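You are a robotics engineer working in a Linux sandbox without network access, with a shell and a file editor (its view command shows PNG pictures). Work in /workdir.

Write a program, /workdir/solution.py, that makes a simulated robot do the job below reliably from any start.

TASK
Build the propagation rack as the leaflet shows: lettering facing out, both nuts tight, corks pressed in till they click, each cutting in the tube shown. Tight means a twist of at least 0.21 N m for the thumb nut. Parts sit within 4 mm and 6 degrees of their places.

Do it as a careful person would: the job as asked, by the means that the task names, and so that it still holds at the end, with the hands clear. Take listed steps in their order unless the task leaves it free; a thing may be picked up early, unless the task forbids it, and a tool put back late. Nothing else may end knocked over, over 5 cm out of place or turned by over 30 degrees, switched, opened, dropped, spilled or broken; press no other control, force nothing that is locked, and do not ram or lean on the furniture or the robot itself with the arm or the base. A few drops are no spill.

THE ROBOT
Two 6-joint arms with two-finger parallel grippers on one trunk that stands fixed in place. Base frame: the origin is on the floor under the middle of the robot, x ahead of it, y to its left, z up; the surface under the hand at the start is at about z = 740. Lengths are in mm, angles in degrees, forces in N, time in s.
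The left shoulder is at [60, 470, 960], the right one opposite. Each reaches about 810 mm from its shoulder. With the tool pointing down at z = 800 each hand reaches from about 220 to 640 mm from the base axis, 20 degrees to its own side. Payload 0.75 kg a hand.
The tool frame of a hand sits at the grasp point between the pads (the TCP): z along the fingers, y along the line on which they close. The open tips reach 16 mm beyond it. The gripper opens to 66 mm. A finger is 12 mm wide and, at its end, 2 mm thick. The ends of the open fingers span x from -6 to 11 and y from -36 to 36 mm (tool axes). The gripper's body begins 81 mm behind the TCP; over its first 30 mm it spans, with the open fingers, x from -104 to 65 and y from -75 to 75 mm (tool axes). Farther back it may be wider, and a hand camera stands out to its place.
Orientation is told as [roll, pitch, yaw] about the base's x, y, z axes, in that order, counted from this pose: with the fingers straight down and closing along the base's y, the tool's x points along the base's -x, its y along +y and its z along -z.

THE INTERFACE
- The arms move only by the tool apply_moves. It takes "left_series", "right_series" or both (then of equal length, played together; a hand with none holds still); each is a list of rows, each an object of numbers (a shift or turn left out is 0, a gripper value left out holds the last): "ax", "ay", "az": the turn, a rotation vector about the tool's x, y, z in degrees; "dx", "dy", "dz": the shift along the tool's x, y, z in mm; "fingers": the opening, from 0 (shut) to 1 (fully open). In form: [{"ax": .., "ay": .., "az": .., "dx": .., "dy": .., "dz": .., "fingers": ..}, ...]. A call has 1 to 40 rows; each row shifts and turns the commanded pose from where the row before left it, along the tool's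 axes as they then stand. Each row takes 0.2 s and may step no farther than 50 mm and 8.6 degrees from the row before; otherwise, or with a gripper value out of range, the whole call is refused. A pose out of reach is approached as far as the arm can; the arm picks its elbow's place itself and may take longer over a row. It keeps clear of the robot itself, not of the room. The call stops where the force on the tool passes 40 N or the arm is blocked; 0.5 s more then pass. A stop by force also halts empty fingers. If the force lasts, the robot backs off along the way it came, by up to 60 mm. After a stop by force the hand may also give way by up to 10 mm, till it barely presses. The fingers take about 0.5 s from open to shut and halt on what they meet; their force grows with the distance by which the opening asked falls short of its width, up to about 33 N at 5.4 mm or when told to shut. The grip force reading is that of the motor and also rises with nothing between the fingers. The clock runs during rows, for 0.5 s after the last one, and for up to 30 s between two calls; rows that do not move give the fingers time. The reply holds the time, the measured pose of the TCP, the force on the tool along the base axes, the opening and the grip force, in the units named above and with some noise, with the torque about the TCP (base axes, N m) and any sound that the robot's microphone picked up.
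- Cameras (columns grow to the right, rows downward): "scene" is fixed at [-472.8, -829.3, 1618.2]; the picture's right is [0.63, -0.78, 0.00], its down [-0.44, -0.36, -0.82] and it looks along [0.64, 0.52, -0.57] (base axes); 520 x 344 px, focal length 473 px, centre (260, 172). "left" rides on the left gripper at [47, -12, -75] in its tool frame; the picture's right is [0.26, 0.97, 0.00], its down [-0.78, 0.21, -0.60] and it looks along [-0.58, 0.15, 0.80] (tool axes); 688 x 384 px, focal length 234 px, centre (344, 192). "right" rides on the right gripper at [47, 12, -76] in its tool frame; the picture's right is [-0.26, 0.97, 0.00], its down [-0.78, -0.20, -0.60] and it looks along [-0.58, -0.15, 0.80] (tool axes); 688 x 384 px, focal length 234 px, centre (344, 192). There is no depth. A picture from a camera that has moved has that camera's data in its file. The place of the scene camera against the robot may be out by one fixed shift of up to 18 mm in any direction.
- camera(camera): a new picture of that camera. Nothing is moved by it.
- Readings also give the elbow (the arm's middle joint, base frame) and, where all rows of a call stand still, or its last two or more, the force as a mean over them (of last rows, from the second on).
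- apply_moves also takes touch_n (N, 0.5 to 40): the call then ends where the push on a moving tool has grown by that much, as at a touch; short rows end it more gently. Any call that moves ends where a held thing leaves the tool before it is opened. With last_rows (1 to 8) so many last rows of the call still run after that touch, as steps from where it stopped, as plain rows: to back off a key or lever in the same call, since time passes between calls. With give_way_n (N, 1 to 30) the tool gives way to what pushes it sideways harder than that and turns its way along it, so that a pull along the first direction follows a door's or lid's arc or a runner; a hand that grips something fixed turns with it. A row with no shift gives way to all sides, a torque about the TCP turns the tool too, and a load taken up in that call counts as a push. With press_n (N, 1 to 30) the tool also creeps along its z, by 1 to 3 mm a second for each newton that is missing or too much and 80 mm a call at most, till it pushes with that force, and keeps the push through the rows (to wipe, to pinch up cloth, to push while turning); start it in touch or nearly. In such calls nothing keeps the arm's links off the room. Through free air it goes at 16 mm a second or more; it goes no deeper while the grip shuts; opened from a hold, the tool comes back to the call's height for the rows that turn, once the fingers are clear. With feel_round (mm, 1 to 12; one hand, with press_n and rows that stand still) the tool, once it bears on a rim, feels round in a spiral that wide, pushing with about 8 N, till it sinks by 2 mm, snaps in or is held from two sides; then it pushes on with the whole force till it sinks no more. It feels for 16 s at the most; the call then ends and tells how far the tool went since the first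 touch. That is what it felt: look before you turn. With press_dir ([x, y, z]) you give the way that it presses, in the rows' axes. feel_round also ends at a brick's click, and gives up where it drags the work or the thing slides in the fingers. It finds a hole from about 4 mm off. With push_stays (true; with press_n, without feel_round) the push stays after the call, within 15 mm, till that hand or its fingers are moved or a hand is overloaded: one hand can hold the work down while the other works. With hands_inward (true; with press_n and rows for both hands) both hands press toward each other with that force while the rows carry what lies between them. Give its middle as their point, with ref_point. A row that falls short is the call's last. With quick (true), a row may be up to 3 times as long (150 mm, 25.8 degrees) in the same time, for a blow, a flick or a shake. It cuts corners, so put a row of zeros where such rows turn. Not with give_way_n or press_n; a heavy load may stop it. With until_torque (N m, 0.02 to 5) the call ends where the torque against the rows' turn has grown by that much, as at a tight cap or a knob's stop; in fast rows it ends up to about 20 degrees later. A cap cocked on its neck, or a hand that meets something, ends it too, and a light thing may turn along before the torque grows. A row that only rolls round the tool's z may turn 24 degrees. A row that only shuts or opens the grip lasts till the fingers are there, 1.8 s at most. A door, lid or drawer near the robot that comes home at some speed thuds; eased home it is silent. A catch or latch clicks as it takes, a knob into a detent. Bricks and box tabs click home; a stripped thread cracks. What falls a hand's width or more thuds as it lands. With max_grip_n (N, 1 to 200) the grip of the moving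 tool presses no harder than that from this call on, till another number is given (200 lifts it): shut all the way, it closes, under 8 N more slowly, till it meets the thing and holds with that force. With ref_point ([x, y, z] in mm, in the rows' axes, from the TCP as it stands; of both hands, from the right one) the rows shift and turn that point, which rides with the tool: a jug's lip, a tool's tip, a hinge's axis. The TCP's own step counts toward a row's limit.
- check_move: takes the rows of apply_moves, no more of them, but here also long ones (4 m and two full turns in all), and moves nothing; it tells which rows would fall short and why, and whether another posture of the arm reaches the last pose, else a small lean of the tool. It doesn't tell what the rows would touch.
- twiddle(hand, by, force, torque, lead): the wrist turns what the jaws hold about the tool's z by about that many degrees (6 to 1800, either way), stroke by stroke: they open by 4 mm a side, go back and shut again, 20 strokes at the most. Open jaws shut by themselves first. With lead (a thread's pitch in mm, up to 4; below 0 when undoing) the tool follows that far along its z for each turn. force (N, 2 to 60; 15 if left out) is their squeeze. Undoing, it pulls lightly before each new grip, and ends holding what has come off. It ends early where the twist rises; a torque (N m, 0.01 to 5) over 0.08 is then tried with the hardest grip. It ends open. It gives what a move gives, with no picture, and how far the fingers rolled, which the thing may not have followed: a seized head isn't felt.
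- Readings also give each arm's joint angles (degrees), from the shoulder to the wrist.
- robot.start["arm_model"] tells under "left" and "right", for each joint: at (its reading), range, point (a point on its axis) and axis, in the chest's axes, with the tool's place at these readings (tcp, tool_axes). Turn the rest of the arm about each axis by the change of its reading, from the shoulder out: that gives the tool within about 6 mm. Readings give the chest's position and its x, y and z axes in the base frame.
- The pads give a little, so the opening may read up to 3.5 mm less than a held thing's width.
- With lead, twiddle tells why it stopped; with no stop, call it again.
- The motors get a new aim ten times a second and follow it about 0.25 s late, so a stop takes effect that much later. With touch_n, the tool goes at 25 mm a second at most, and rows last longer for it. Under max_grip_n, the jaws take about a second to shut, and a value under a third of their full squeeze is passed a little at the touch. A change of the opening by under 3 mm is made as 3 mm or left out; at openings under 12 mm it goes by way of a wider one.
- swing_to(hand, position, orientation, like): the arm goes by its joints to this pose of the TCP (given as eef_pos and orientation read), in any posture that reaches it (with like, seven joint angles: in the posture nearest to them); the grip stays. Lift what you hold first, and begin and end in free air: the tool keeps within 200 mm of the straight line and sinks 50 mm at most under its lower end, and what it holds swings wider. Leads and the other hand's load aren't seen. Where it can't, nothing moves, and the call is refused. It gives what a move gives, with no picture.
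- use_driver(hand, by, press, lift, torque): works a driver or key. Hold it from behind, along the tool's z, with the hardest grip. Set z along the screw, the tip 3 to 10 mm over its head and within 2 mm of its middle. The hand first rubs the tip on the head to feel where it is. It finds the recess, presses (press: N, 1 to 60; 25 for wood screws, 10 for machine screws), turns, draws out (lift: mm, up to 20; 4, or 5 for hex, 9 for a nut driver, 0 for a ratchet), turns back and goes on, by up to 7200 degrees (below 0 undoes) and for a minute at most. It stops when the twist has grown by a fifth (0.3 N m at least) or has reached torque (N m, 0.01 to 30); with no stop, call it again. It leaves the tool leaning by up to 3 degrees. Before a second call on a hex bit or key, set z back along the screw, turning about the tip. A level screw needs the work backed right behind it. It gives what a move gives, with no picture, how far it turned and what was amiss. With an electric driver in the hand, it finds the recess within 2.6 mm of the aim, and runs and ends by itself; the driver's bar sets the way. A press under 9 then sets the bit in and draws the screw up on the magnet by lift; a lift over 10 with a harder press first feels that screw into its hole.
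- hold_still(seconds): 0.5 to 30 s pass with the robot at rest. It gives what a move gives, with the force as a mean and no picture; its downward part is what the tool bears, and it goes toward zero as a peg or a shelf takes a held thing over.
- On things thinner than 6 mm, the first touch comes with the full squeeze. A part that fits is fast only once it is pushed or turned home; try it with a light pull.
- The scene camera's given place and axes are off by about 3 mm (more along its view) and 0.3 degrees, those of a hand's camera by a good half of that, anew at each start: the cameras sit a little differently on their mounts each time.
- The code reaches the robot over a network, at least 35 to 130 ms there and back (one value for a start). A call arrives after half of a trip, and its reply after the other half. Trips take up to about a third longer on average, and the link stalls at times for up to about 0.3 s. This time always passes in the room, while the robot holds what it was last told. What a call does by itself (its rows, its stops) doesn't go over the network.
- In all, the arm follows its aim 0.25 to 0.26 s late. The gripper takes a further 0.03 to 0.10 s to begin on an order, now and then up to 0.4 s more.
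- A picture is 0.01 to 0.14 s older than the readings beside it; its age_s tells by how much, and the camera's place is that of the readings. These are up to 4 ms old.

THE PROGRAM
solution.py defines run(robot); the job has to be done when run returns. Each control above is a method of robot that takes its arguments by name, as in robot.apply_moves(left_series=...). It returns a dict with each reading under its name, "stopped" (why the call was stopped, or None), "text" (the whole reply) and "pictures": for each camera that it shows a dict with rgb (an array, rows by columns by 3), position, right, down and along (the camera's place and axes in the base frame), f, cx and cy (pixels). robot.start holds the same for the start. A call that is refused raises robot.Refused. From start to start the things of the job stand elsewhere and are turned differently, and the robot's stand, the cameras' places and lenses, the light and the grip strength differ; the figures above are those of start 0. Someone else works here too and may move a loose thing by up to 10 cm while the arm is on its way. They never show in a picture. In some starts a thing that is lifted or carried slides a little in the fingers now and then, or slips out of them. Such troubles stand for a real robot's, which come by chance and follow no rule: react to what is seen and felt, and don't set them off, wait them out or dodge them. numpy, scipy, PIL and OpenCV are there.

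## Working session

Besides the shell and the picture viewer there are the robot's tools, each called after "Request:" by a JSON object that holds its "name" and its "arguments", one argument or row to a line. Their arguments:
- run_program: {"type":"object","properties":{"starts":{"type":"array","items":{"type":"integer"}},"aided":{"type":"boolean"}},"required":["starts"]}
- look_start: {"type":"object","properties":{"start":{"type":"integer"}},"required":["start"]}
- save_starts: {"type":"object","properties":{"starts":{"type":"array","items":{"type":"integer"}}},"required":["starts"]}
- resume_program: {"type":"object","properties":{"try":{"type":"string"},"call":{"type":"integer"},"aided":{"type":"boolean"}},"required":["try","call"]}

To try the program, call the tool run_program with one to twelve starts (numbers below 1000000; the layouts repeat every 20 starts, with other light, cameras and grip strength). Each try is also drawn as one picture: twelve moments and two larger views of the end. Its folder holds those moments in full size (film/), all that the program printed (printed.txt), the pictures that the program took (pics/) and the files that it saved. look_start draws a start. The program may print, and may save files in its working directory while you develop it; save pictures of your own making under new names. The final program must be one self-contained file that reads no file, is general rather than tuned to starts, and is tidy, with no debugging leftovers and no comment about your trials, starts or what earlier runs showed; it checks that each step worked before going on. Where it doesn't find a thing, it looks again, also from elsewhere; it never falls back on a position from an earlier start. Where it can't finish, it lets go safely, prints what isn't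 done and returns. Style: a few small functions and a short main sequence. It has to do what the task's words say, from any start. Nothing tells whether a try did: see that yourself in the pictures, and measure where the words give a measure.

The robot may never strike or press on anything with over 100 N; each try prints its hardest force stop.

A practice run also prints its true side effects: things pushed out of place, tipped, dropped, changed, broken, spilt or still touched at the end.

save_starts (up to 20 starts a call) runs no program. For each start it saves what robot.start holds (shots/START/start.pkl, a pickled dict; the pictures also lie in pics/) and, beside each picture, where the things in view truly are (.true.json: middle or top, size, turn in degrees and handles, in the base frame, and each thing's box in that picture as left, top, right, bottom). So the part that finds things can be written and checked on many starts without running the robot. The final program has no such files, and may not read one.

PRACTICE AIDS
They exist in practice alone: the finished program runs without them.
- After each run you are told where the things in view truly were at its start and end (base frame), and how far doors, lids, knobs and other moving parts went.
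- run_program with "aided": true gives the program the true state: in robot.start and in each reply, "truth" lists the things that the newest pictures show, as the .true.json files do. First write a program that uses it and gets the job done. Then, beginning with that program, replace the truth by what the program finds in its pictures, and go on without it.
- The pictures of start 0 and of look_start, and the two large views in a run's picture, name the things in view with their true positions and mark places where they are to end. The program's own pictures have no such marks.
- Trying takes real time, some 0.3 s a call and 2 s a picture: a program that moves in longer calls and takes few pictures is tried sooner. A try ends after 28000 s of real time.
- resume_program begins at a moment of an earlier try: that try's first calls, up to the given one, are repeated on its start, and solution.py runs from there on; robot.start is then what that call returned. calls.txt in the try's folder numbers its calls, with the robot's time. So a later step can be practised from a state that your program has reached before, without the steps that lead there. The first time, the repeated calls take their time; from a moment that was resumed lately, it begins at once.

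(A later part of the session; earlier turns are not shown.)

View /workdir/v/a.png

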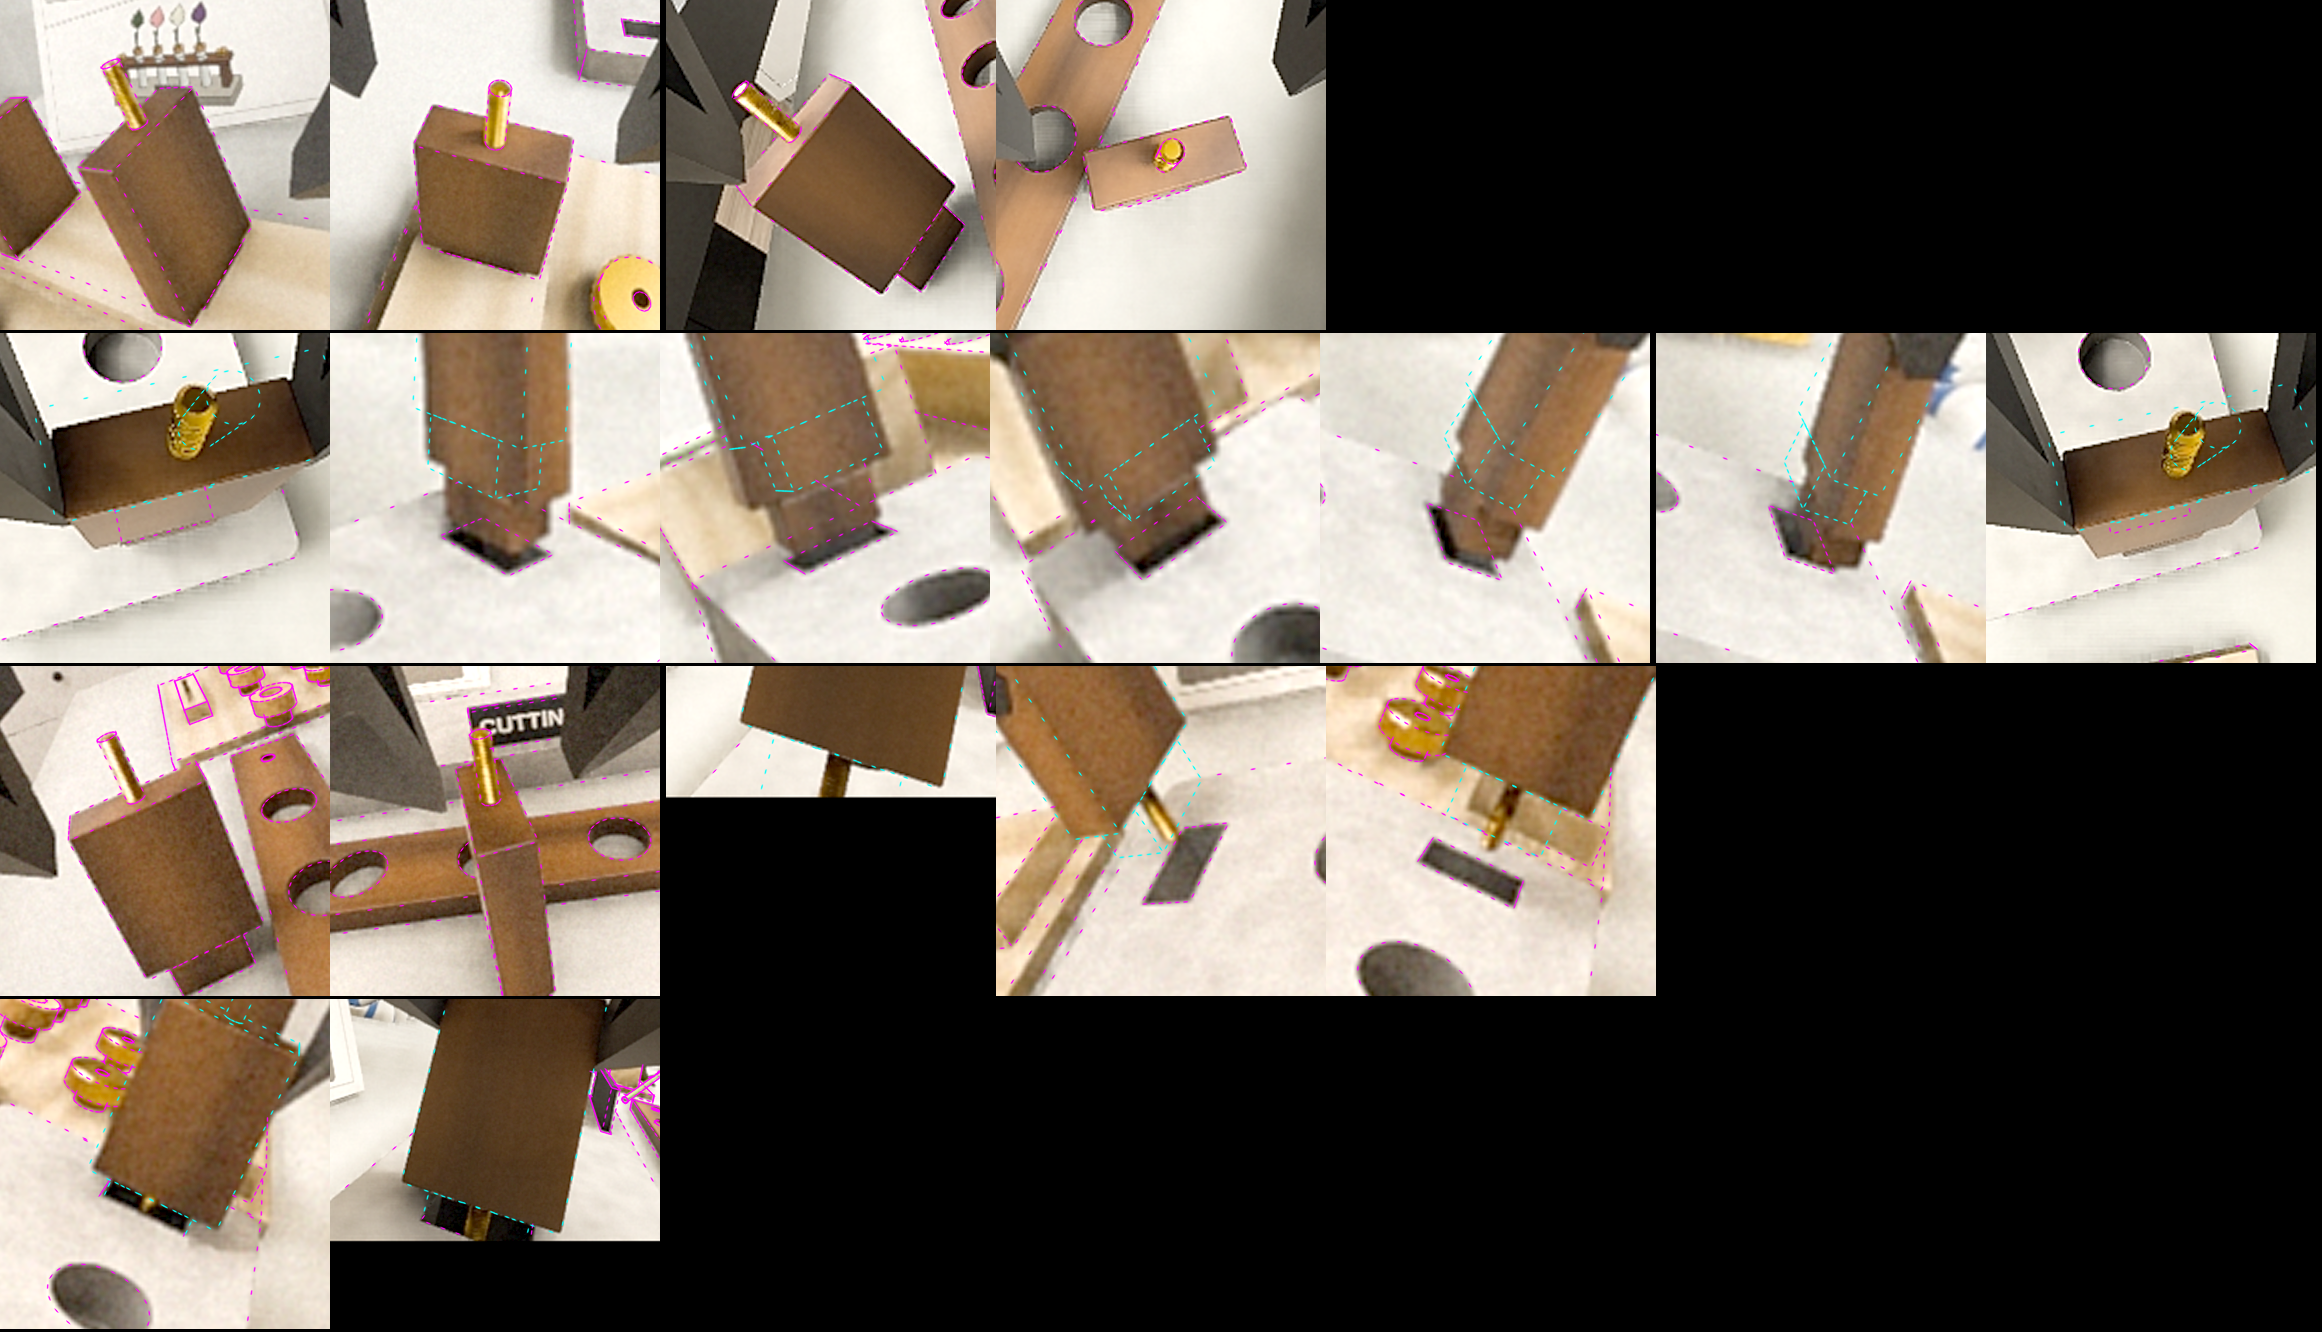

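```bash
cd /workdir; cat src/40_fit.py src/50_find.py | grep -v "^\s*note("
```

```text
# ---------------------------------------------------------------- fitting a model to pictures

class Thing:
    """A thing of the job.  While an arm holds it, `grip` is its pose in that arm's tool frame."""

    def __init__(self, name, shape, pose=None):
        self.name, self.shape, self.rest = name, shape, pose
        self.arm = self.grip = self.width = self.margin = self.colours = self.last = None

    @property
    def pose(self):
        return self.arm.tool() @ self.grip if self.arm else self.rest

    @pose.setter
    def pose(self, pose):
        self.rest, self.grip = pose, inv(self.arm.tool()) @ pose if self.arm else None

    def pose_in(self, shot):
        return self.arm.tool(shot.hands[self.arm][0]) @ self.grip if self.arm else self.rest

    def points(self):
        return put(self.pose, self.shape.skin[::3])


def edge_clues(shape, pose, pivot, shot, blockers, reach):
    """For each edge point in view: how far it moves across the edge, in pixels, for a step about
    the pivot, and the offsets and strengths of the three best edges that the picture has there."""
    points, steps, out, tones = shape.outline(put(inv(pose), shot.eye))
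    points, steps, out = put(pose, points), steps @ pose[:3, :3].T, out @ pose[:3, :3].T
    seen = shot.inside(shot.pixels(points))
    if seen.any():
        seen[seen] = ~hidden(shot.blockers, shot.eye, points[seen], 1.0)
    if seen.any():
        own = [] if shape is TUBE else placed(shape.solids, pose)
        seen[seen] = ~hidden(blockers + own, shot.eye, points[seen], -0.4)
    if not seen.any():
        return None
    points, steps, out, tones = points[seen], steps[seen], out[seen], tones[seen]
    pixels = shot.pixels(points)
    along = (shot.pixels(points + steps / 10) - pixels) * 10
    weight, along = np.minimum(norm(along, axis=1) / 4, 1.5), unit(along)
    across = along[:, ::-1] * [1, -1]
    across *= np.where(((shot.pixels(points + out / 10) - pixels) * across).sum(1) < 0, -1, 1)[:, None]
    line = (pixels[:, None] + np.arange(-reach - 3, reach + 4)[:, None] * across[:, None]).astype(np.float32)
    colours = sum(cv2.remap(shot.rgb, line + np.float32(side * along[:, None]), None, cv2.INTER_LINEAR,
                            borderMode=cv2.BORDER_REPLICATE).astype(np.float32) for side in (-1.2, 0, 1.2)) / 3
    change = colours[:, 3:-1] - colours[:, 1:-3]
    grey = change.mean(2)
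    contrast = np.sqrt(grey ** 2 + 2 * ((change - grey[..., None]) ** 2).sum(2))
    before, here, after = contrast[:, :-2], contrast[:, 1:-1], contrast[:, 2:]
    offsets = np.arange(-reach, reach + 1) + (after - before) / np.maximum(4 * here - 2 * before - 2 * after, 1e-3)
    power = here / (colours[:, 3:-3].mean(2) + 30)
    strength = np.where((here > before) & (here >= after), power ** 2 / (power ** 2 + 0.07 ** 2), 0)
    for tone in set(tones):
        level = shot.level(tone, colours[tones == tone])
        inner, outer, rim = level[:, 1:-5], level[:, 5:-1], out[tones == tone].any(1)[:, None]
        stands_out = 1 - 0.45 * outer * (tone not in (GREY, PINE, GLASS))
        least = {BRASS: 0.45, CORK: 0.3}.get(tone, 0.2)     # brass may glare white
        strength[tones == tone] *= least + (1 - least) * np.where(rim, inner * stands_out, np.maximum(inner, outer))
    best = np.argsort(-strength, 1)[:, :3]
    depth = (points - shot.eye) @ shot.pose[:3, 2]
    gain = np.c_[across * shot.f, -((pixels - shot.centre) * across).sum(1)] / depth[:, None]
    gain = gain @ shot.pose[:3, :3].T @ pivot[:3, :3]
    slopes = np.c_[gain, np.radians(np.cross(put(inv(pivot), points), gain))]
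    return slopes, np.take_along_axis(offsets, best, 1), np.take_along_axis(strength, best, 1), weight, pixels, across


def best_step(slopes, offsets, strength, weight, spread):
    """Tries many steps of about this spread and narrows down on the one that meets most edges."""
    random = np.random.default_rng(0)
    few = random.permutation(len(weight))[:250]
    slopes, offsets, strength, weight = (a[few].astype(np.float32) for a in (slopes, offsets, strength, weight))
    middle, scatter = np.zeros(6), np.diag(spread ** 2)
    for count in (900, 400, 300, 200):
        steps = np.vstack([middle, random.multivariate_normal(middle, scatter, count)])
        moved = steps.astype(np.float32) @ slopes.T
        blur = np.clip(moved.std(0).mean() / 3, 0.8, 2.5)
        score = (strength / (1 + ((moved[..., None] - offsets) / blur) ** 2)).max(2) @ weight / weight.sum()
        score -= 0.006 * ((steps / spread) ** 2).sum(1)
        elite = steps[np.argsort(-score)[:count // 25]]
        middle, scatter = elite[0], np.cov(elite.T) * 0.7 + scatter * 0.03
    return middle


class Fit:
    """The pose of a shape that suits the pictures best, starting from a pose that is good to `spread`
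    (three shifts and three turns about the pivot).  `match` is the share of its edges found there;
    `normal` and `pull` are its equations."""

    def __init__(self, shape, pose, shots, spread, around=(), pivot=None):
        spread, step = np.array(spread, float) + 1e-3, np.zeros(6)
        pivot = pose if pivot is None else pivot
        self.pose, self.step, self.match, self.seen = pose, step, 0.0, 0.0
        self.normal, self.pull = np.zeros((6, 6)), np.zeros(6)
        scenes = [(shot, in_sight(around, shot, shape)) for shot in shots]
        wide = spread[:3].max() + np.radians(spread[3:].max()) * norm(put(inv(pivot) @ pose, shape.skin), axis=1).max()
        for stage in range(3):
            moved = pivot @ nudge(step)
            reach = 0 if stage else 2.5 * wide
            clues = [edge_clues(shape, moved @ inv(pivot) @ pose, moved, shot, blockers,
                                int(np.clip(reach * shot.f / norm(moved[:3, 3] - shot.eye), 4, 28)))
                     for shot, blockers in scenes]
            if not any(clues):
                return
            slopes, offsets, strength, weight = (np.concatenate(c) for c in list(zip(*filter(None, clues)))[:4])
            change = np.zeros(6) if stage else best_step(slopes, offsets, strength, weight, spread)
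            for blur in (1.5, 1.0, 0.8):
                misses = offsets - (slopes @ change)[:, None]
                trust = strength / (1 + (misses / blur) ** 2) ** 2
                miss, trust = np.take_along_axis(misses, trust.argmax(1)[:, None], 1)[:, 0], trust.max(1) * weight / 1.5
                normal, pull = slopes.T * trust @ slopes, slopes.T @ (trust * miss) - (step + change) / spread ** 2
                change = change + np.linalg.solve(normal + np.diag(spread ** -2), pull)
            step = step_between(np.eye(4), nudge(step) @ nudge(change))
        self.step, self.pose, self.seen = step, pivot @ nudge(step) @ inv(pivot) @ pose, weight.sum()
        self.match = (strength * (abs(misses) < 1.2)).max(1) @ weight / self.seen
        self.normal, self.pull = normal, normal @ step + step / spread ** 2


def fit_together(world, arm, plays, shots):
    """Fits things to several pictures at once, as this arm sees them.  A play is a list of things that
    move together, a pivot and a spread; each picture by the other arm has some play of its own.
    Gives the evidence for each play's first thing."""
    leaders = list(plays)
    plays = leaders + [([shot], plays[-1][1], [1.2, 1.2, 1.2, .15, .15, .15]) for shot in shots if shot.arm is not arm]
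    total = np.zeros(6 * len(plays))
    for breadth in (1.3, 0.4):
        normal, pull = np.eye(len(total)), -total
        for ((thing, *_), pivot, _), shot in itertools.product(leaders, shots):
            rows = np.hstack([((thing in members) - (shot in members)) * adjoint(inv(pivot) @ centre) * spread
                              for members, centre, spread in plays])
            fit = Fit(thing.shape, thing.pose_in(shot), [shot], breadth * norm(rows, axis=1), world.but(thing), pivot)
            trust = ramp(fit.match, .2, .6)
            normal, pull = normal + trust * rows.T @ fit.normal @ rows, pull + trust * rows.T @ fit.pull
        change = np.linalg.solve(normal, pull)
        total += change
        for (members, centre, spread), step in zip(plays, change.reshape(-1, 6)):
            for member in members:
                member.pose = centre @ nudge(step * spread) @ inv(centre) @ member.pose
    matches = [evidence(world, thing, shots) for (thing, *_), _, _ in leaders]
    return matches


def evidence(world, thing, shots):
    """By how much the share of the thing's edges that these pictures show in their places is enough."""
    found, sought = 0, 1
    for shot in shots:
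        blockers = in_sight(world.but(thing), shot, thing.shape)
        if clues := edge_clues(thing.shape, thing.pose_in(shot), shift(), shot, blockers, 3):
            offsets, strength, weight = clues[1:4]
            found, sought = found + (strength * (abs(offsets) < 1.2)).max(1) @ weight, sought + weight.sum()
    return found / sought - ENOUGH[thing.shape]


def in_sight(things, shot, sought):
    """All that can hide this shape in this picture, but for the hands.  Only a tube shows through a tube."""
    solids = [np.array([[0, 0, 1, -TABLE + 2.0]])]
    for thing in things:
        if thing.shape is not TUBE or sought is not TUBE:
            solids += placed(thing.shape.solids, thing.pose_in(shot))
    return solids


# ---------------------------------------------------------------- finding the things

TABLE_AREA = np.array([[150.0, -760.0], [790.0, 640.0]])
LIES_FLAT = {BASE: (0, 26.5), RAIL: (12, 12), PARTS_TRAY: (8.7, 8.7), PLANT_TRAY: (8.3, 8.3)}  # top face: z, height
ENOUGH = {BASE: .36, RAIL: .42, PARTS_TRAY: .23, PLANT_TRAY: .23, PLATE: .35, UPRIGHT: .38, NUT: .38, STOPPER: .38,
          TUBE: .25, CUTTING: .36}    # the least match of a thing that is where it is expected
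CLEARLY = 0.25     # so much more leaves no doubt


def votes(shots, tone, points):
    """For each point of a grid, the share of the pictures that show this tone there."""
    flat = np.ascontiguousarray(points, np.float32).reshape(-1, points.shape[-2], 3)
    tally = np.zeros(flat.shape[:2] + (2,), np.float32)
    for shot in shots:
        lens = np.array([[shot.f, 0, shot.centre[0] + .5], [0, shot.f, shot.centre[1] + .5], [0, 0, 1]])
        u, v, depth = cv2.split(cv2.transform(flat, lens @ inv(shot.pose)[:3]))
        depth = np.maximum(depth, 1)
        nearness = np.minimum(250 / depth, 1)[..., None] ** 2
        tally += cv2.remap(shot.layers(tone), u / depth, v / depth, cv2.INTER_LINEAR) * nearness
    return (tally[..., 0] / (tally[..., 1] + 50)).reshape(points.shape[:-1])


def probes(shape):
    """Points of a shape that should show its tone, and points around it that should not."""
    if shape is BASE:
        rims = shape.edges[~shape.edges[:, 3].any(1)][::2]
        inward = unit(np.cross(Z, rims[:, 1]))
        return rims[:, 0] + 3 * inward, rims[:, 0] - 7 * inward
    points = RANDOM.uniform(shape.skin.min(0) - 11, shape.skin.max(0) + 11, (9000, 3))
    if shape in LIES_FLAT:
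        points[:, 2] = LIES_FLAT[shape][0] - 2
    depth = distances(shape.solids[:1 if shape is CUTTING else 2], points).min(1)
    return points[(depth < -1) & (depth > -12)][:70], points[(depth > 5) & (depth < 11)][:80]


def guess(shape, volume, origin):
    """The pose that best puts the shape where the votes are."""
    core, shell = probes(shape)
    flat, centre = shape in LIES_FLAT, core.mean(0)
    smooth = ndimage.gaussian_filter(volume, 0.6)

    def scores(poses):
        cells = ((put(poses, np.vstack([core, shell])) - origin) / 3).round().astype(int)
        found = smooth[tuple(np.moveaxis(cells.clip(0, np.array(smooth.shape) - 1), -1, 0))]
        found *= flat | (cells[..., 2] >= 0)
        return found[..., :len(core)].mean(-1) - found[..., len(core):].mean(-1)

    def shaken(poses, reach, angle):
        turns = RANDOM.normal(0, angle, poses.shape[:-2] + (3,)) * [not flat, not flat, 1]
        change = np.tile(np.eye(4), poses.shape[:-2] + (1, 1))
        matrices = Rotation.from_rotvec(turns.reshape(-1, 3), degrees=True).as_matrix()
        change[..., :3, :3] = matrices.reshape(turns.shape + (3,))
        change[..., :3, 3] = RANDOM.normal(0, reach, turns.shape) * [1, 1, not flat]
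        return poses @ shift(*centre) @ change @ shift(*-centre)

    count, patches = 12000, ndimage.label(volume >= 0.45 * volume.max())[0]
    chance = 1 / (np.bincount(patches.ravel())[patches[patches > 0]] + np.ptp(core, axis=0).max() * 8)
    spots = RANDOM.choice(np.argwhere(patches) * 3 + origin, count, p=chance / chance.sum())
    poses = spin(2, RANDOM.uniform(0, 360, count))
    if not flat:
        lean = np.where(RANDOM.random(count) < 0.8, RANDOM.normal(90, 15, count), RANDOM.uniform(0, 180, count))
        poses = poses @ spin(0, lean) @ spin(2, RANDOM.uniform(0, 360, count))
    poses[:, :3, 3] = spots - np.einsum("nij,nj->ni", poses[:, :3, :3], RANDOM.choice(core, count))
    poses = poses[np.argsort(-np.concatenate([scores(some) for some in np.split(poses, 12)]))[:50]]
    for reach in (8, 6, 4, 3, 2, 1.5, 1, 1, .6):
        tries = shaken(np.repeat(poses[:, None], 30, 1), reach, np.degrees(reach / np.ptp(core, axis=0).max() * 1.5))
        tries[:, 0] = poses
        poses = tries[np.arange(len(poses)), scores(tries).argmax(1)]
    if flat:
        poses[:, 2, 3] = TABLE + LIES_FLAT[shape][1] - LIES_FLAT[shape][0]
    return poses[scores(poses).argmax()]


def squared(pose, shape):
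    """The pose, tipped about the shape's middle till its most upright axis is plumb."""
    up, middle = pose[2, :3], shape.skin.mean(0)
    axis = np.eye(3)[abs(up).argmax()] * np.sign(up[abs(up).argmax()])
    turn = unit(np.cross(axis, up)) * np.degrees(np.arccos(min(axis @ up, 1)))
    return pose @ nudge(np.r_[middle, turn]) @ shift(*-middle)


def height_over_ground(world, shape, poses):
    return gaps(carried(poses, shape.balls()), [thing for thing in world.but() if thing.shape in LIES_FLAT])


def dropped(world, shape, pose):
    """The pose, raised or lowered a little till the shape rests on what is under it."""
    poses = np.array([shift(z=z) @ pose for z in range(-12, 13)])
    free = height_over_ground(world, shape, poses) > -0.5
    return poses[free.argmax()] if free.any() else pose


def leafy(poses, shots):
    """How well the pictures show the ends of the stem, the leaf and its stalk, for each pose of a cutting."""
    leaf = np.max([votes(shots, tone, put(poses, LEAF)).mean(1) for tone in (GREEN, PINK, PURPLE)], 0)
    ends = votes(shots, STEM, put(poses, np.outer([5, 9, 160, 164, -2, -6, 171, 175], Z))) @ np.repeat([1, -1], 4) / 4
    sunk = TABLE - put(poses, CUTTING.skin)[..., 2].min(1)
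    return votes(shots, STEM, put(poses, STALK)).mean(1) + leaf + ends - ramp(sunk, 4, 20)


def variants(world, thing, pose, shots):
    """The poses that look much like this one from afar."""
    def flipped(z):
        return pose @ shift(z=z) @ spin(0, 180) @ shift(z=-z)

    shape = thing.shape
    if shape in (PARTS_TRAY, PLANT_TRAY):
        return list(pose @ spin(2, np.arange(0, 360, 90)))
    if shape is BASE:
        return [pose @ shift(x, 12) @ spin(2, angle) @ shift(y=-12) for x in (0, -60, 60) for angle in (0, 180)]
    if shape in (NUT, STOPPER):
        middle = shape.skin.mean(0)
        axes = [Z, -Z, Z + pose[:3, 2] * np.sign(pose[2, 2])] + list(ring(1, 0.45)) + list(ring(1, 0))
        return [dropped(world, shape, frame(put(pose, middle), axis) @ shift(*-middle)) for axis in axes]
    if shape is CUTTING:
        pose = best_fit(world, thing, [pose], shots).pose
        poses = np.vstack([way @ shift(z=z) @ spin(2, np.arange(0, 360, 6))
                           for way in (pose, flipped(85)) for z in range(-60, 61, 3)])
        return [poses[leafy(poses, shots).argmax()]]
    if shape is UPRIGHT:
        ways = pose, flipped(24), squared(pose, shape), squared(flipped(24), shape)
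        return [way @ shift(z=z) for way in ways for z in (0, -6, 6)]
    return [pose, squared(pose, shape)]


def clear_views(shots, points, count):
    """The pictures that show the most of these points from nearest."""
    def worth(shot):
        pixels = shot.pixels(points)
        inside = shot.inside(pixels)
        cells = pixels[inside].astype(int) // 8
        return ((1 - shot.covered[cells[:, 1], cells[:, 0]]) / norm(points[inside] - shot.eye, axis=1)).sum()
    return sorted(shots, key=worth, reverse=True)[:count]


def play_of(shape, pose, loose):
    """The pivot and the spread for a shape that lies or stands near this pose."""
    plumb = shape in (NUT, STOPPER) and abs(pose[2, 2]) > 0.999
    lean = 0.3 if plumb else np.degrees(3.7 / np.ptp(shape.skin, axis=0).max()) * loose
    spread = ([2.5 * loose, 2.5 * loose, 1.5, .3, .3, 1.2 * loose] if shape in LIES_FLAT
              else [2 * loose] * 3 + [lean, lean, 3 * loose * (shape in (PLATE, UPRIGHT, CUTTING))])
    return pose @ shift(z=shape.skin[:, 2].mean()), spread


def best_fit(world, thing, poses, shots):
    """Fits the thing from each of these poses, till one leaves no doubt, and refines the best."""
    def fitted(pose, loose):
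        pivot, spread = play_of(thing.shape, pose, loose)
        views = clear_views(shots, put(pose, thing.shape.skin[::3]), 7)
        fit = Fit(thing.shape, pose, views, spread, world.but(thing), pivot)
        if thing.shape in (NUT, STOPPER):     # taken the wrong way up, it fits best where it is sunk into the ground
            fit.match -= 0.25 * ramp(height_over_ground(world, thing.shape, fit.pose), -2, -4)
        return fit

    fits = []
    for pose in poses:
        fits.append(fitted(pose, 1.3))
        if thing.shape in (NUT, STOPPER) and fits[-1].match > 0.7:
            break
    best = fitted(max(fits, key=lambda fit: fit.match + 0.08 * (tilt(fit.pose) < 2)).pose, 0.6)
    sunk = TABLE - put(best.pose, thing.shape.skin[:100])[:, 2].min()
    best.pose = shift(z=max(sunk, 0) * (thing.shape not in LIES_FLAT)) @ best.pose
    rests = gaps(carried(best.pose, thing.shape.balls()), world.but(thing, *world.of(LEAFLET))) < 9
    best.margin = best.match * ramp(best.seen, 10, 60) * rests - ENOUGH[thing.shape]
    return best


def search(world, things, shots, area, top):
    """Looks for these things, all of one shape, in an area of the table and up to some height above it."""
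    shape = things[0].shape
    heights = [TABLE + LIES_FLAT[shape][1]] if shape in LIES_FLAT else np.arange(TABLE + 1, TABLE + top, 3)
    axes = [np.float32(axis) for axis in (*[np.arange(*ends, 3) for ends in area.T], heights)]
    grid = np.stack(np.meshgrid(*axes, indexing="ij"), -1)
    tone = SHADE if shape is BASE else shape.tones[0]
    volume = np.stack([votes(shots, tone, layer) for layer in np.moveaxis(grid, 2, 0)], -1)

    def rub_out(other, pose):
        margin = 8 if other in (LEAFLET, RAIL) else 3 if shape.tones[0] in other.tones else -1
        ends, floor = put(pose, other.skin)[:, :2], grid[:, :, :1, :2]
        strong = (volume > 0.1) & ((floor > ends.min(0) - 15) & (floor < ends.max(0) + 15)).all(-1)
        clear = distances(placed(other.solids, pose), grid[strong]).min(1) > margin
        if other is shape and shape not in LIES_FLAT:
            clear &= cdist(grid[strong][:, :2], put(pose, shape.skin)[::2, :2]).min(1) > 9
        volume[strong] *= clear

    for other in world.but():
        if not other.arm:
            rub_out(other.shape, other.pose)
    fits = []
    for _ in range(len(things) + 3):
        if sum(fit.margin > CLEARLY for fit in fits) >= len(things) or volume.max() <= 0.2:
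            break
        pose = guess(shape, volume, grid[0, 0, 0])
        fit = best_fit(world, things[0], variants(world, things[0], pose, shots), shots)
        if shape not in LIES_FLAT:
            rub_out(shape, fit.pose if fit.margin > 0 else pose)
        fits.append(fit)
    for fit in sorted(fits, key=lambda fit: -fit.margin):
        free = [thing for thing in things if thing.pose is None]
        if free and fit.margin > 0 and not overlaps(world, shape, fit.pose):
            free[0].pose, free[0].margin = fit.pose, fit.margin


def overlaps(world, shape, pose):
    """Whether another thing of this shape is known to be there."""
    middle = put(pose, shape.skin[::3]).mean(0)
    return any(other.shape is shape and norm(other.points().mean(0) - middle) < 20 for other in world.but())
```

```bash
cd /workdir; cat src/56_all.py | grep -v "^\s*note("; grep -a "fit upright\|   upright \[" runs/045_start617/out.txt | head -12 | cut -c1-250; grep -a -A12 "STEP upright state 3" runs/045_start617/out.txt | cut -c1-150 | head -6; cat > /tmp/t6.py <<'EOF'
import glob,re,numpy as np,collections
np.set_printoptions(precision=2,suppress=True,linewidth=200)
S=collections.defaultdict(list)
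for f in sorted(glob.glob('/workdir/runs/04[0145]_*/out.txt')):
    name=None; last=False
    for l in open(f,errors='ignore'):
        m=re.match(r'(?:STEP|AGAIN) (.*?)( state|$)',l)
        if m: name=m[1].split()[-1]
        if l.startswith('  slid?'):
            if not last: S[name].append(float(l.split()[-1]))
            last=True
        elif not l.startswith('     ') and not l.startswith('  together'): last=False
for k,v in S.items(): print(k,len(v),np.percentile(v,[0,2,5,10,25,50,90]))
EOF
python3 /tmp/t6.py
```

```text
# ---------------------------------------------------------------- finding everything

HOLDERS = {PARTS_TRAY: {PLATE: [shift(0, -80, 9)], UPRIGHT: [shift(x, 80, 24.5) for x in (-50, 50)],
                        STOPPER: [shift(x, -30, 19) for x in (-81, -27, 27, 81)]},
           PLANT_TRAY: {TUBE: [shift(x, -60, 9) for x in SLOTS],
                        CUTTING: [shift(x, 18, 7.3) @ spin(0, -3) for x in SLOTS]}}
# The cuttings, from left to right as the leaflet shows them.
LEAVES = {"green cutting": GREEN, "pink cutting": PINK, "white cutting": WHITE, "purple cutting": PURPLE}


def missing(world, shape=None):
    return [thing for thing in world.things if thing.pose is None and shape in (None, thing.shape)]


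def look_in_holders(world, shots):
    for tray in world.but():
        for shape, offsets in HOLDERS.get(tray.shape, {}).items():
            for pose in tray.pose @ np.array(offsets):
                if missing(world, shape) and not overlaps(world, shape, pose):
                    thing = missing(world, shape)[0]
                    fit = best_fit(world, thing, [pose], shots)
                    if fit.margin > CLEARLY / 5:
                        thing.pose, thing.margin = fit.pose, fit.margin + CLEARLY


def tell_leaves_apart(world):
    """Deals the places of the loose cuttings out among them by the colours of their leaves."""
    cuttings = [thing for thing in world.but(*world.rack) if thing.shape is CUTTING and not thing.arm]
    suits = [[other.colours[cutting.name] for other in cuttings] for cutting in cuttings]
    dealt = [(cuttings[i].pose, cuttings[i].colours, cuttings[i].margin) for i in linear_sum_assignment(suits, True)[1]]
    for cutting, found in zip(cuttings, dealt):
        cutting.pose, cutting.colours, cutting.margin = found


def read_plate(plate, shots):
    """Turns the plate's pose so that the lettering is in the upper half of its -y face, by the best view of a face."""
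    band = corners(np.linspace(-30, 30, 40), [-2.5], (27, 29, 31))
    views = [(unit(put(pose, band[0]) - shot.eye) @ pose[:3, 1] / norm(put(pose, band[0]) - shot.eye), shot, pose)
             for pose in plate.pose @ spin(2, np.array([0, 180])) for shot in shots
             if shot.inside(shot.pixels(put(pose, band)), 30).all()
             and not hidden(shot.blockers, shot.eye, put(pose, band)).any()]
    size, shot, pose = max(views, key=lambda view: view[0], default=(0, None, None))
    if size < 0.0007:
        return
    upper, middle, lower = [shot.colours(put(pose, band - [0, 0, down])).mean() / shot.white for down in (0, 10.5, 16)]
    if upper > 0.33:
        plate.pose = pose
    elif min(middle, lower) > 0.3:
        plate.pose = pose @ shift(z=42) @ spin(1, 180)
    else:
        plate.pose = pose @ spin(2, 180)


def find_missing(world, shots, area=TABLE_AREA, top=70):
    """Looks in these pictures for all things whose places are not known; gives those that it found."""
    sought = missing(world)
    for shape in (RAIL, BASE, PARTS_TRAY, PLANT_TRAY, None, UPRIGHT, NUT, STOPPER, CUTTING, PLATE, TUBE):
        if shape is None:
            look_in_holders(world, shots)
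        elif missing(world, shape):
            search(world, missing(world, shape), shots, area, top)
    return identify(world, [thing for thing in sought if thing.pose is not None], shots)


def identify(world, found, shots):
    """Reads the lettering and the leaves' colours of the things just found; the base takes the rack along."""
    for thing in found:
        if thing.shape is BASE:
            for part in world.rack[1:]:
                part.pose = thing.pose @ inv(thing.last) @ part.pose
            thing.last = thing.pose
        if thing.shape is PLATE:
            read_plate(thing, shots)
        if thing.shape is CUTTING:
            leaf = put(thing.pose, LEAF)[None]
            thing.colours = {name: votes(shots, tone, leaf).mean() for name, tone in LEAVES.items()}
    if any(thing.shape is CUTTING and thing not in world.rack for thing in found) and not missing(world, CUTTING):
        tell_leaves_apart(world)
    return found


def look_at(world, place, count, distance):
    """Pictures of a place from above and from several sides, by the arms that hold nothing."""
    shots = []
    for arm in sorted(world.arms, key=lambda arm: norm(arm.shoulder[:2, 3] - place[:2])):
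        if not arm.held and len(shots) < count:
            if not arm.other.held:
                park(world, arm.other)
            for _ in range(count - len(shots)):
                shots += view(world, arm, place + ring(30, 0), [shot.eye for shot in shots], None, distance, 50)
    return shots


def look_closer(world, thing):
    """Finds a thing anew from near where it was last seen; its place is unknown if it does not show clearly."""
    place, thing.last = thing.points().mean(0), thing.pose
    shots = look_at(world, place, 4, 215)
    thing.pose = None
    poses = variants(world, thing, thing.last, shots) if thing.shape is CUTTING else [thing.last]
    fit = best_fit(world, thing, poses, shots)
    if fit.margin < CLEARLY * 0.8 and shots:
        reach = 130 + np.ptp(thing.shape.skin, axis=0).max() / 2
        for found in find_missing(world, shots, place[:2] + [[-reach], [reach]], 130):
            if found.margin < CLEARLY / 3:
                found.pose = None
    if thing.pose is None and fit.margin > 0 and not overlaps(world, thing.shape, fit.pose):
        thing.pose, thing.margin = fit.pose, fit.margin
        identify(world, [thing], shots)
    snap("closer_" + thing.name, shots, world.but(), place, 110)


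def find_all(world, found):
    """Makes sure of the things just found from afar, and looks all over the table for those still missing."""
    for rounds_left in (2, 1, 0):
        doubtful = [thing.pose for thing in found
                    if thing.margin < CLEARLY * 0.6 or thing.shape is CUTTING and tilt(thing.pose) > 20]
        for pose in doubtful:
            look_closer(world, next(thing for thing in world.things if thing.pose is pose))
        if not missing(world):
            return
        if rounds_left:
            found = find_missing(world, [shot for y, x in itertools.product(range(450, -601, -210), (280, 520))
                                         for shot in look_at(world, np.array([x, y, TABLE]), 2, 290)], top=110)
    raise Hopeless("the %s is nowhere to be seen" % missing(world)[0].name)
fit upright [556.13 400.75 791.57] 1.13 0.06 368.67 [0.07]
fit upright [554.48 301.73 793.18] 0.55 0.75 354.48 [0.75]
fit upright [636.62 462.18 748.16] 89.55 0.66 372.16 [0.55 0.59 0.51 0.48 0.56 0.45 0.63 0.63 0.54 0.64 0.65 0.48]
   upright [555. 302. 792.] 0 0.62
   upright [638. 462. 748.] 89 0.28
     upright [ 0.03 -0.66  1.2  -0.27 -0.73  0.6 ] [0.41]
     upright [-0.08 -0.1   0.5  -0.22  0.13  0.39] [0.4]
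     upright [-0.59  0.5   0.43 -0.22  0.3  -0.07] [0.43]
     upright [-0.03  0.25 -0.28  0.83 -0.13 -0.28]
     upright [-0.2   0.48  0.21 -0.04 -0.06 -0.21]
     upright [-0.24 -0.75 -0.09  2.68 -0.03 -0.6 ] [0.25]
     upright [ 1.43 -0.23  0.79 -0.6   0.16 -0.09]
STEP upright state 3 call 208 t 380
  plan upright 4.72 inf
  together 
     upright [-0.24 -0.75 -0.09  2.68 -0.03 -0.6 ] [0.25]
take upright left lean 28.86 width 44.0
    settled 50.38 [-1.    0.29  0.    0.07 -0.22  0.03]
plate 51 [0.63 0.64 0.67 0.69 0.74 0.79 0.83]
upright 180 [0.29 0.39 0.5  0.56 0.64 0.72 0.81]
rail 48 [0.44 0.56 0.59 0.61 0.69 0.75 0.8 ]
nut 153 [0.45 0.49 0.51 0.53 0.58 0.64 0.71]
tube 387 [0.37 0.45 0.48 0.51 0.56 0.62 0.76]
cork 188 [0.27 0.3  0.33 0.37 0.46 0.52 0.62]
cutting 383 [0.51 0.57 0.6  0.62 0.66 0.7  0.81]
```

```bash
cd /workdir; cat dev/replay.py; grep -n "RANDOM =" src/*.py; grep -n "class Shot" -A62 src/30_calib.py src/2*.py src/4*.py src/1*.py src/0*.py | cut -d- -f3- | head -90
```

```text
"""replay.py RUN... : re-runs a run's own solution against its recorded replies and dumps the cases met on the way."""
import sys,os,glob,pickle,io,types,cv2,numpy as np,time
def make_pickler(mod,f,files):
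    shapes={id(v):k for k,v in vars(mod).items() if isinstance(v,mod.Shape)}
    class P(pickle.Pickler):
        def persistent_id(s,o):
            if id(o) in shapes: return ('shape',shapes[id(o)])
            if isinstance(o,type) and o.__module__==mod.__name__: return ('class',o.__name__)
            if isinstance(o,(Robot,mod.Recorder)): return ('robot',)
            if isinstance(o,np.ndarray) and id(o) in files: return ('pic',files[id(o)][0])
        def reducer_override(s,o):
            if isinstance(o,(mod.Shot,mod.Arm,mod.World,mod.Thing,mod.Seat)):
                d=dict(o.__dict__)
                if 'maps' in d: d['maps']={}
                return (blank,(type(o).__name__,),d)
            return NotImplemented
    return P(f)
def blank(name):
    import sol
    return object.__new__(getattr(sol,name))
def case(f):
    import sol
    class U(pickle.Unpickler):
        def persistent_load(s,p):
            return getattr(sol,p[1]) if p[0] in('shape','class') else None if p[0]=='robot' else cv2.imread(p[1])[:,:,::-1].copy()
        def find_class(s,m,n): return blank if n=='blank' else super().find_class(m,n)
    return U(open(f,'rb')).load()
class Robot:
    class Refused(Exception): pass
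    def __init__(s,run,files):
        s.log=pickle.load(open(run+'/rec.pkl','rb')); s.start=s.log[0][2]; s.i=0; s.n=0; s.reg=files; s.off=0
        s.files=sorted([f for f in glob.glob(run+'/pics/*.png') if not os.path.basename(f).startswith('000_')],key=lambda f:int(os.path.basename(f).split('_')[0]))
    def __getattr__(s,name):
        def call(**k):
            s.i+=1; n,k0,r=s.log[s.i]
            if n!=name: raise SystemExit('diverged at %d: %s %s'%(s.i,n,name))
            if isinstance(r,str): raise s.Refused(r)
            if name=='camera':
                r=dict(r); r['pictures']={c:dict(p) for c,p in r['pictures'].items()}
                a=r['pictures'][k['camera']]['rgb']=cv2.imread(s.files[s.n])[:,:,::-1].copy(); s.reg[id(a)]=(s.files[s.n],a); s.n+=1
                while len(s.reg)>90: s.reg.pop(next(iter(s.reg)))
            return r
        return call
if __name__=='__main__':
    run='/workdir/runs/'+sys.argv[1]; out='/workdir/cases/'+sys.argv[1]; os.makedirs(out,exist_ok=True); os.chdir(out)
    mod=types.ModuleType('solx'); sys.modules['solx']=mod; exec(compile(open(run+'/solution.py').read(),'solx','exec'),vars(mod))
    files={}; R=Robot(run,files); mod.snap=lambda *a:None; mod.keep=lambda *a:''; mod.note=lambda *a:None
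    def hook(name):
        f=getattr(mod,name)
        def g(*a,**k):
            fr=sys._getframe(1); t=[x for x in a if isinstance(x,(mod.Thing,mod.Seat))][0]; t=getattr(t,'part',t)
            with open('%04d_%s_%s_%s.pkl'%(R.i,name,fr.f_code.co_name,t.name.replace(' ','-')),'wb') as o: make_pickler(mod,o,files).dump((a,k,fr.f_locals.get('seat')))
            return f(*a,**k)
        setattr(mod,name,g)
    for n in('see_in_hand','see_on_rack','confirm'): hook(n)
    f0=mod.look_at
    def look_at(*a):
        sh=f0(*a); fr=sys._getframe(1)
        if fr.f_code.co_name=='look_closer':
            with open('%04d_closer_%s.pkl'%(R.i,fr.f_locals['thing'].name.replace(' ','-')),'wb') as o: make_pickler(mod,o,files).dump(((a[0],fr.f_locals['thing'],sh),{},None))
        return sh
    mod.look_at=look_at
    t=time.time(); mod.run(R); os.remove('rec.pkl'); print(sys.argv[1],R.i,len(R.log)-1,round(time.time()-t),open('out.txt').read()[-200:])
src/00_head.py:21:RANDOM = np.random.default_rng(0)
src/30_calib.py:25:class Shot:
    """A picture from a hand's camera, with the state of both arms when it was taken."""

    def __init__(self, arm):
        arm.order("hold_still", seconds=0.5)
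        picture = arm.robot.camera(camera=arm.side)["pictures"][arm.side]
        self.arm, self.rgb = arm, np.asarray(picture["rgb"], np.uint8)
        self.f, self.centre = picture["f"], np.array([picture["cx"], picture["cy"]]) - 0.5
        self.size, self.maps = np.array(self.rgb.shape[1::-1]), {}
        self.q, self.hands = arm.q, {hand: (hand.q, hand.width) for hand in (arm, arm.other)}
        self.locate()
        grid = np.stack(np.meshgrid(np.arange(4, self.size[0], 8), np.arange(4, self.size[1], 8)), -1) - 0.5
        far = put(self.pose, 600 * self.rays(grid.reshape(-1, 2)))
        self.covered = hidden(self.blockers, self.eye, far, 1.0).reshape(grid.shape[:2]).astype(np.float32)
        free = self.free()[::4, ::4]
        self.white = np.percentile(self.rgb[::4, ::4][free | ~free.any()].mean(1), 85)

    @property
    def eye(self):
        return self.pose[:3, 3]

    def level(self, tone, colours):
        red, green, blue = np.moveaxis(np.log(colours / self.arm.cast + np.float32(8)), -1, 0)
        return TONES[tone](red - green, green - blue, (red + green + blue) / 3 - float(np.log(self.white + 8)))

    def layers(self, tone):
        """Two maps in bytes: where this tone is seen, and where anything is."""
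        if tone not in self.maps:
            level = self.level(tone, cv2.blur(self.rgb, (2, 2)))
            self.maps = {tone: np.uint8(255 * self.free()[..., None] * np.dstack([level, np.ones_like(level)]))}
        return self.maps[tone]

    def locate(self):
        self.pose = self.arm.camera(self.q)
        self.blockers = [solid for arm, (q, width) in self.hands.items()
                         for solid in placed(hand_solids(width), arm.tool(q))]

    def pixels(self, points):
        seen = (points - self.eye) @ self.pose[:3, :3]
        return seen[..., :2] / np.maximum(seen[..., 2:], 1e-3) * self.f + self.centre

    def colours(self, points):
        columns, rows = self.pixels(points).round().astype(int).clip(0, self.size - 1).T
        return self.rgb[rows, columns]

    def inside(self, pixels, margin=3):
        return ((pixels > margin) & (pixels < self.size - 1 - margin)).all(-1)

    def rays(self, pixels):
        """Directions in the camera's own axes."""
        return unit(np.concatenate([(pixels - self.centre) / self.f, np.ones_like(pixels[..., :1])], -1))

    def free(self):
        """The mask of all that no hand covers."""
        return cv2.resize(self.covered, tuple(self.size)) < 0.2


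def balance_white(arm, shots):
    """Most bright things in the room are grey; their colour is this camera's cast."""
    colours = np.vstack([shot.rgb[shot.free()][::23] for shot in shots if shot.arm is arm]) + 1.0
    colours = colours[colours.mean(1) > np.percentile(colours.mean(1), 35)]
    arm.cast = np.median(colours / colours.mean(1)[:, None], 0).astype(np.float32)
```

```bash
cd /workdir; df -h . | tail -1; ls cases 2>/dev/null | head -30; du -sh cases; export OMP_NUM_THREADS=1 OPENBLAS_NUM_THREADS=1; (printf '%s\n' 606 617 600 602 619 618 611 614 601 603 610 613 | xargs -P2 -I{} python3 dev/replay.py 045_start{} > /tmp/replay.log 2>&1 &) ; sleep 420; cat /tmp/replay.log | cut -c1-150; ls cases/045_start606 | head -30
```

```text
/dev/vda        252G   11G   71G  13% /
036_start201
036_start202
036_start204
036_start205
036_start208
036_start211
036_start213
036_start214
036_start215
036_start216
036_start217
036_start219
50M	cases
045_start617 2094 2094 246 cpu 238.8 calls 2094

045_start606 1742 1742 263 cpu 256.3 calls 1742

0090_closer_white-cutting.pkl
0098_confirm_take_name-plate.pkl
0112_see_in_hand_line_up_name-plate.pkl
0143_see_on_rack_install_name-plate.pkl
0152_confirm_take_upright.pkl
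0163_see_in_hand_put_down_upright.pkl
0178_confirm_take_upright.pkl
0197_see_in_hand_line_up_upright.pkl
0203_see_in_hand_line_up_upright.pkl
0223_see_in_hand_line_up_upright.pkl
0229_see_in_hand_line_up_upright.pkl
0249_see_in_hand_line_up_upright.pkl
0255_see_in_hand_line_up_upright.pkl
0275_see_in_hand_line_up_upright.pkl
0281_see_in_hand_line_up_upright.pkl
0296_see_in_hand_put_down_upright.pkl
0309_confirm_take_upright.pkl
0324_closer_upright.pkl
0332_confirm_take_upright.pkl
0349_see_in_hand_line_up_upright.pkl
0371_see_on_rack_install_upright.pkl
0379_confirm_take_upright.pkl
0394_see_in_hand_take_upright.pkl
0398_confirm_take_upright.pkl
0411_see_in_hand_put_down_upright.pkl
0427_confirm_take_upright.pkl
0446_see_in_hand_line_up_upright.pkl
0465_see_on_rack_install_upright.pkl
0474_confirm_take_rail.pkl
0491_see_in_hand_line_up_rail.pkl
```

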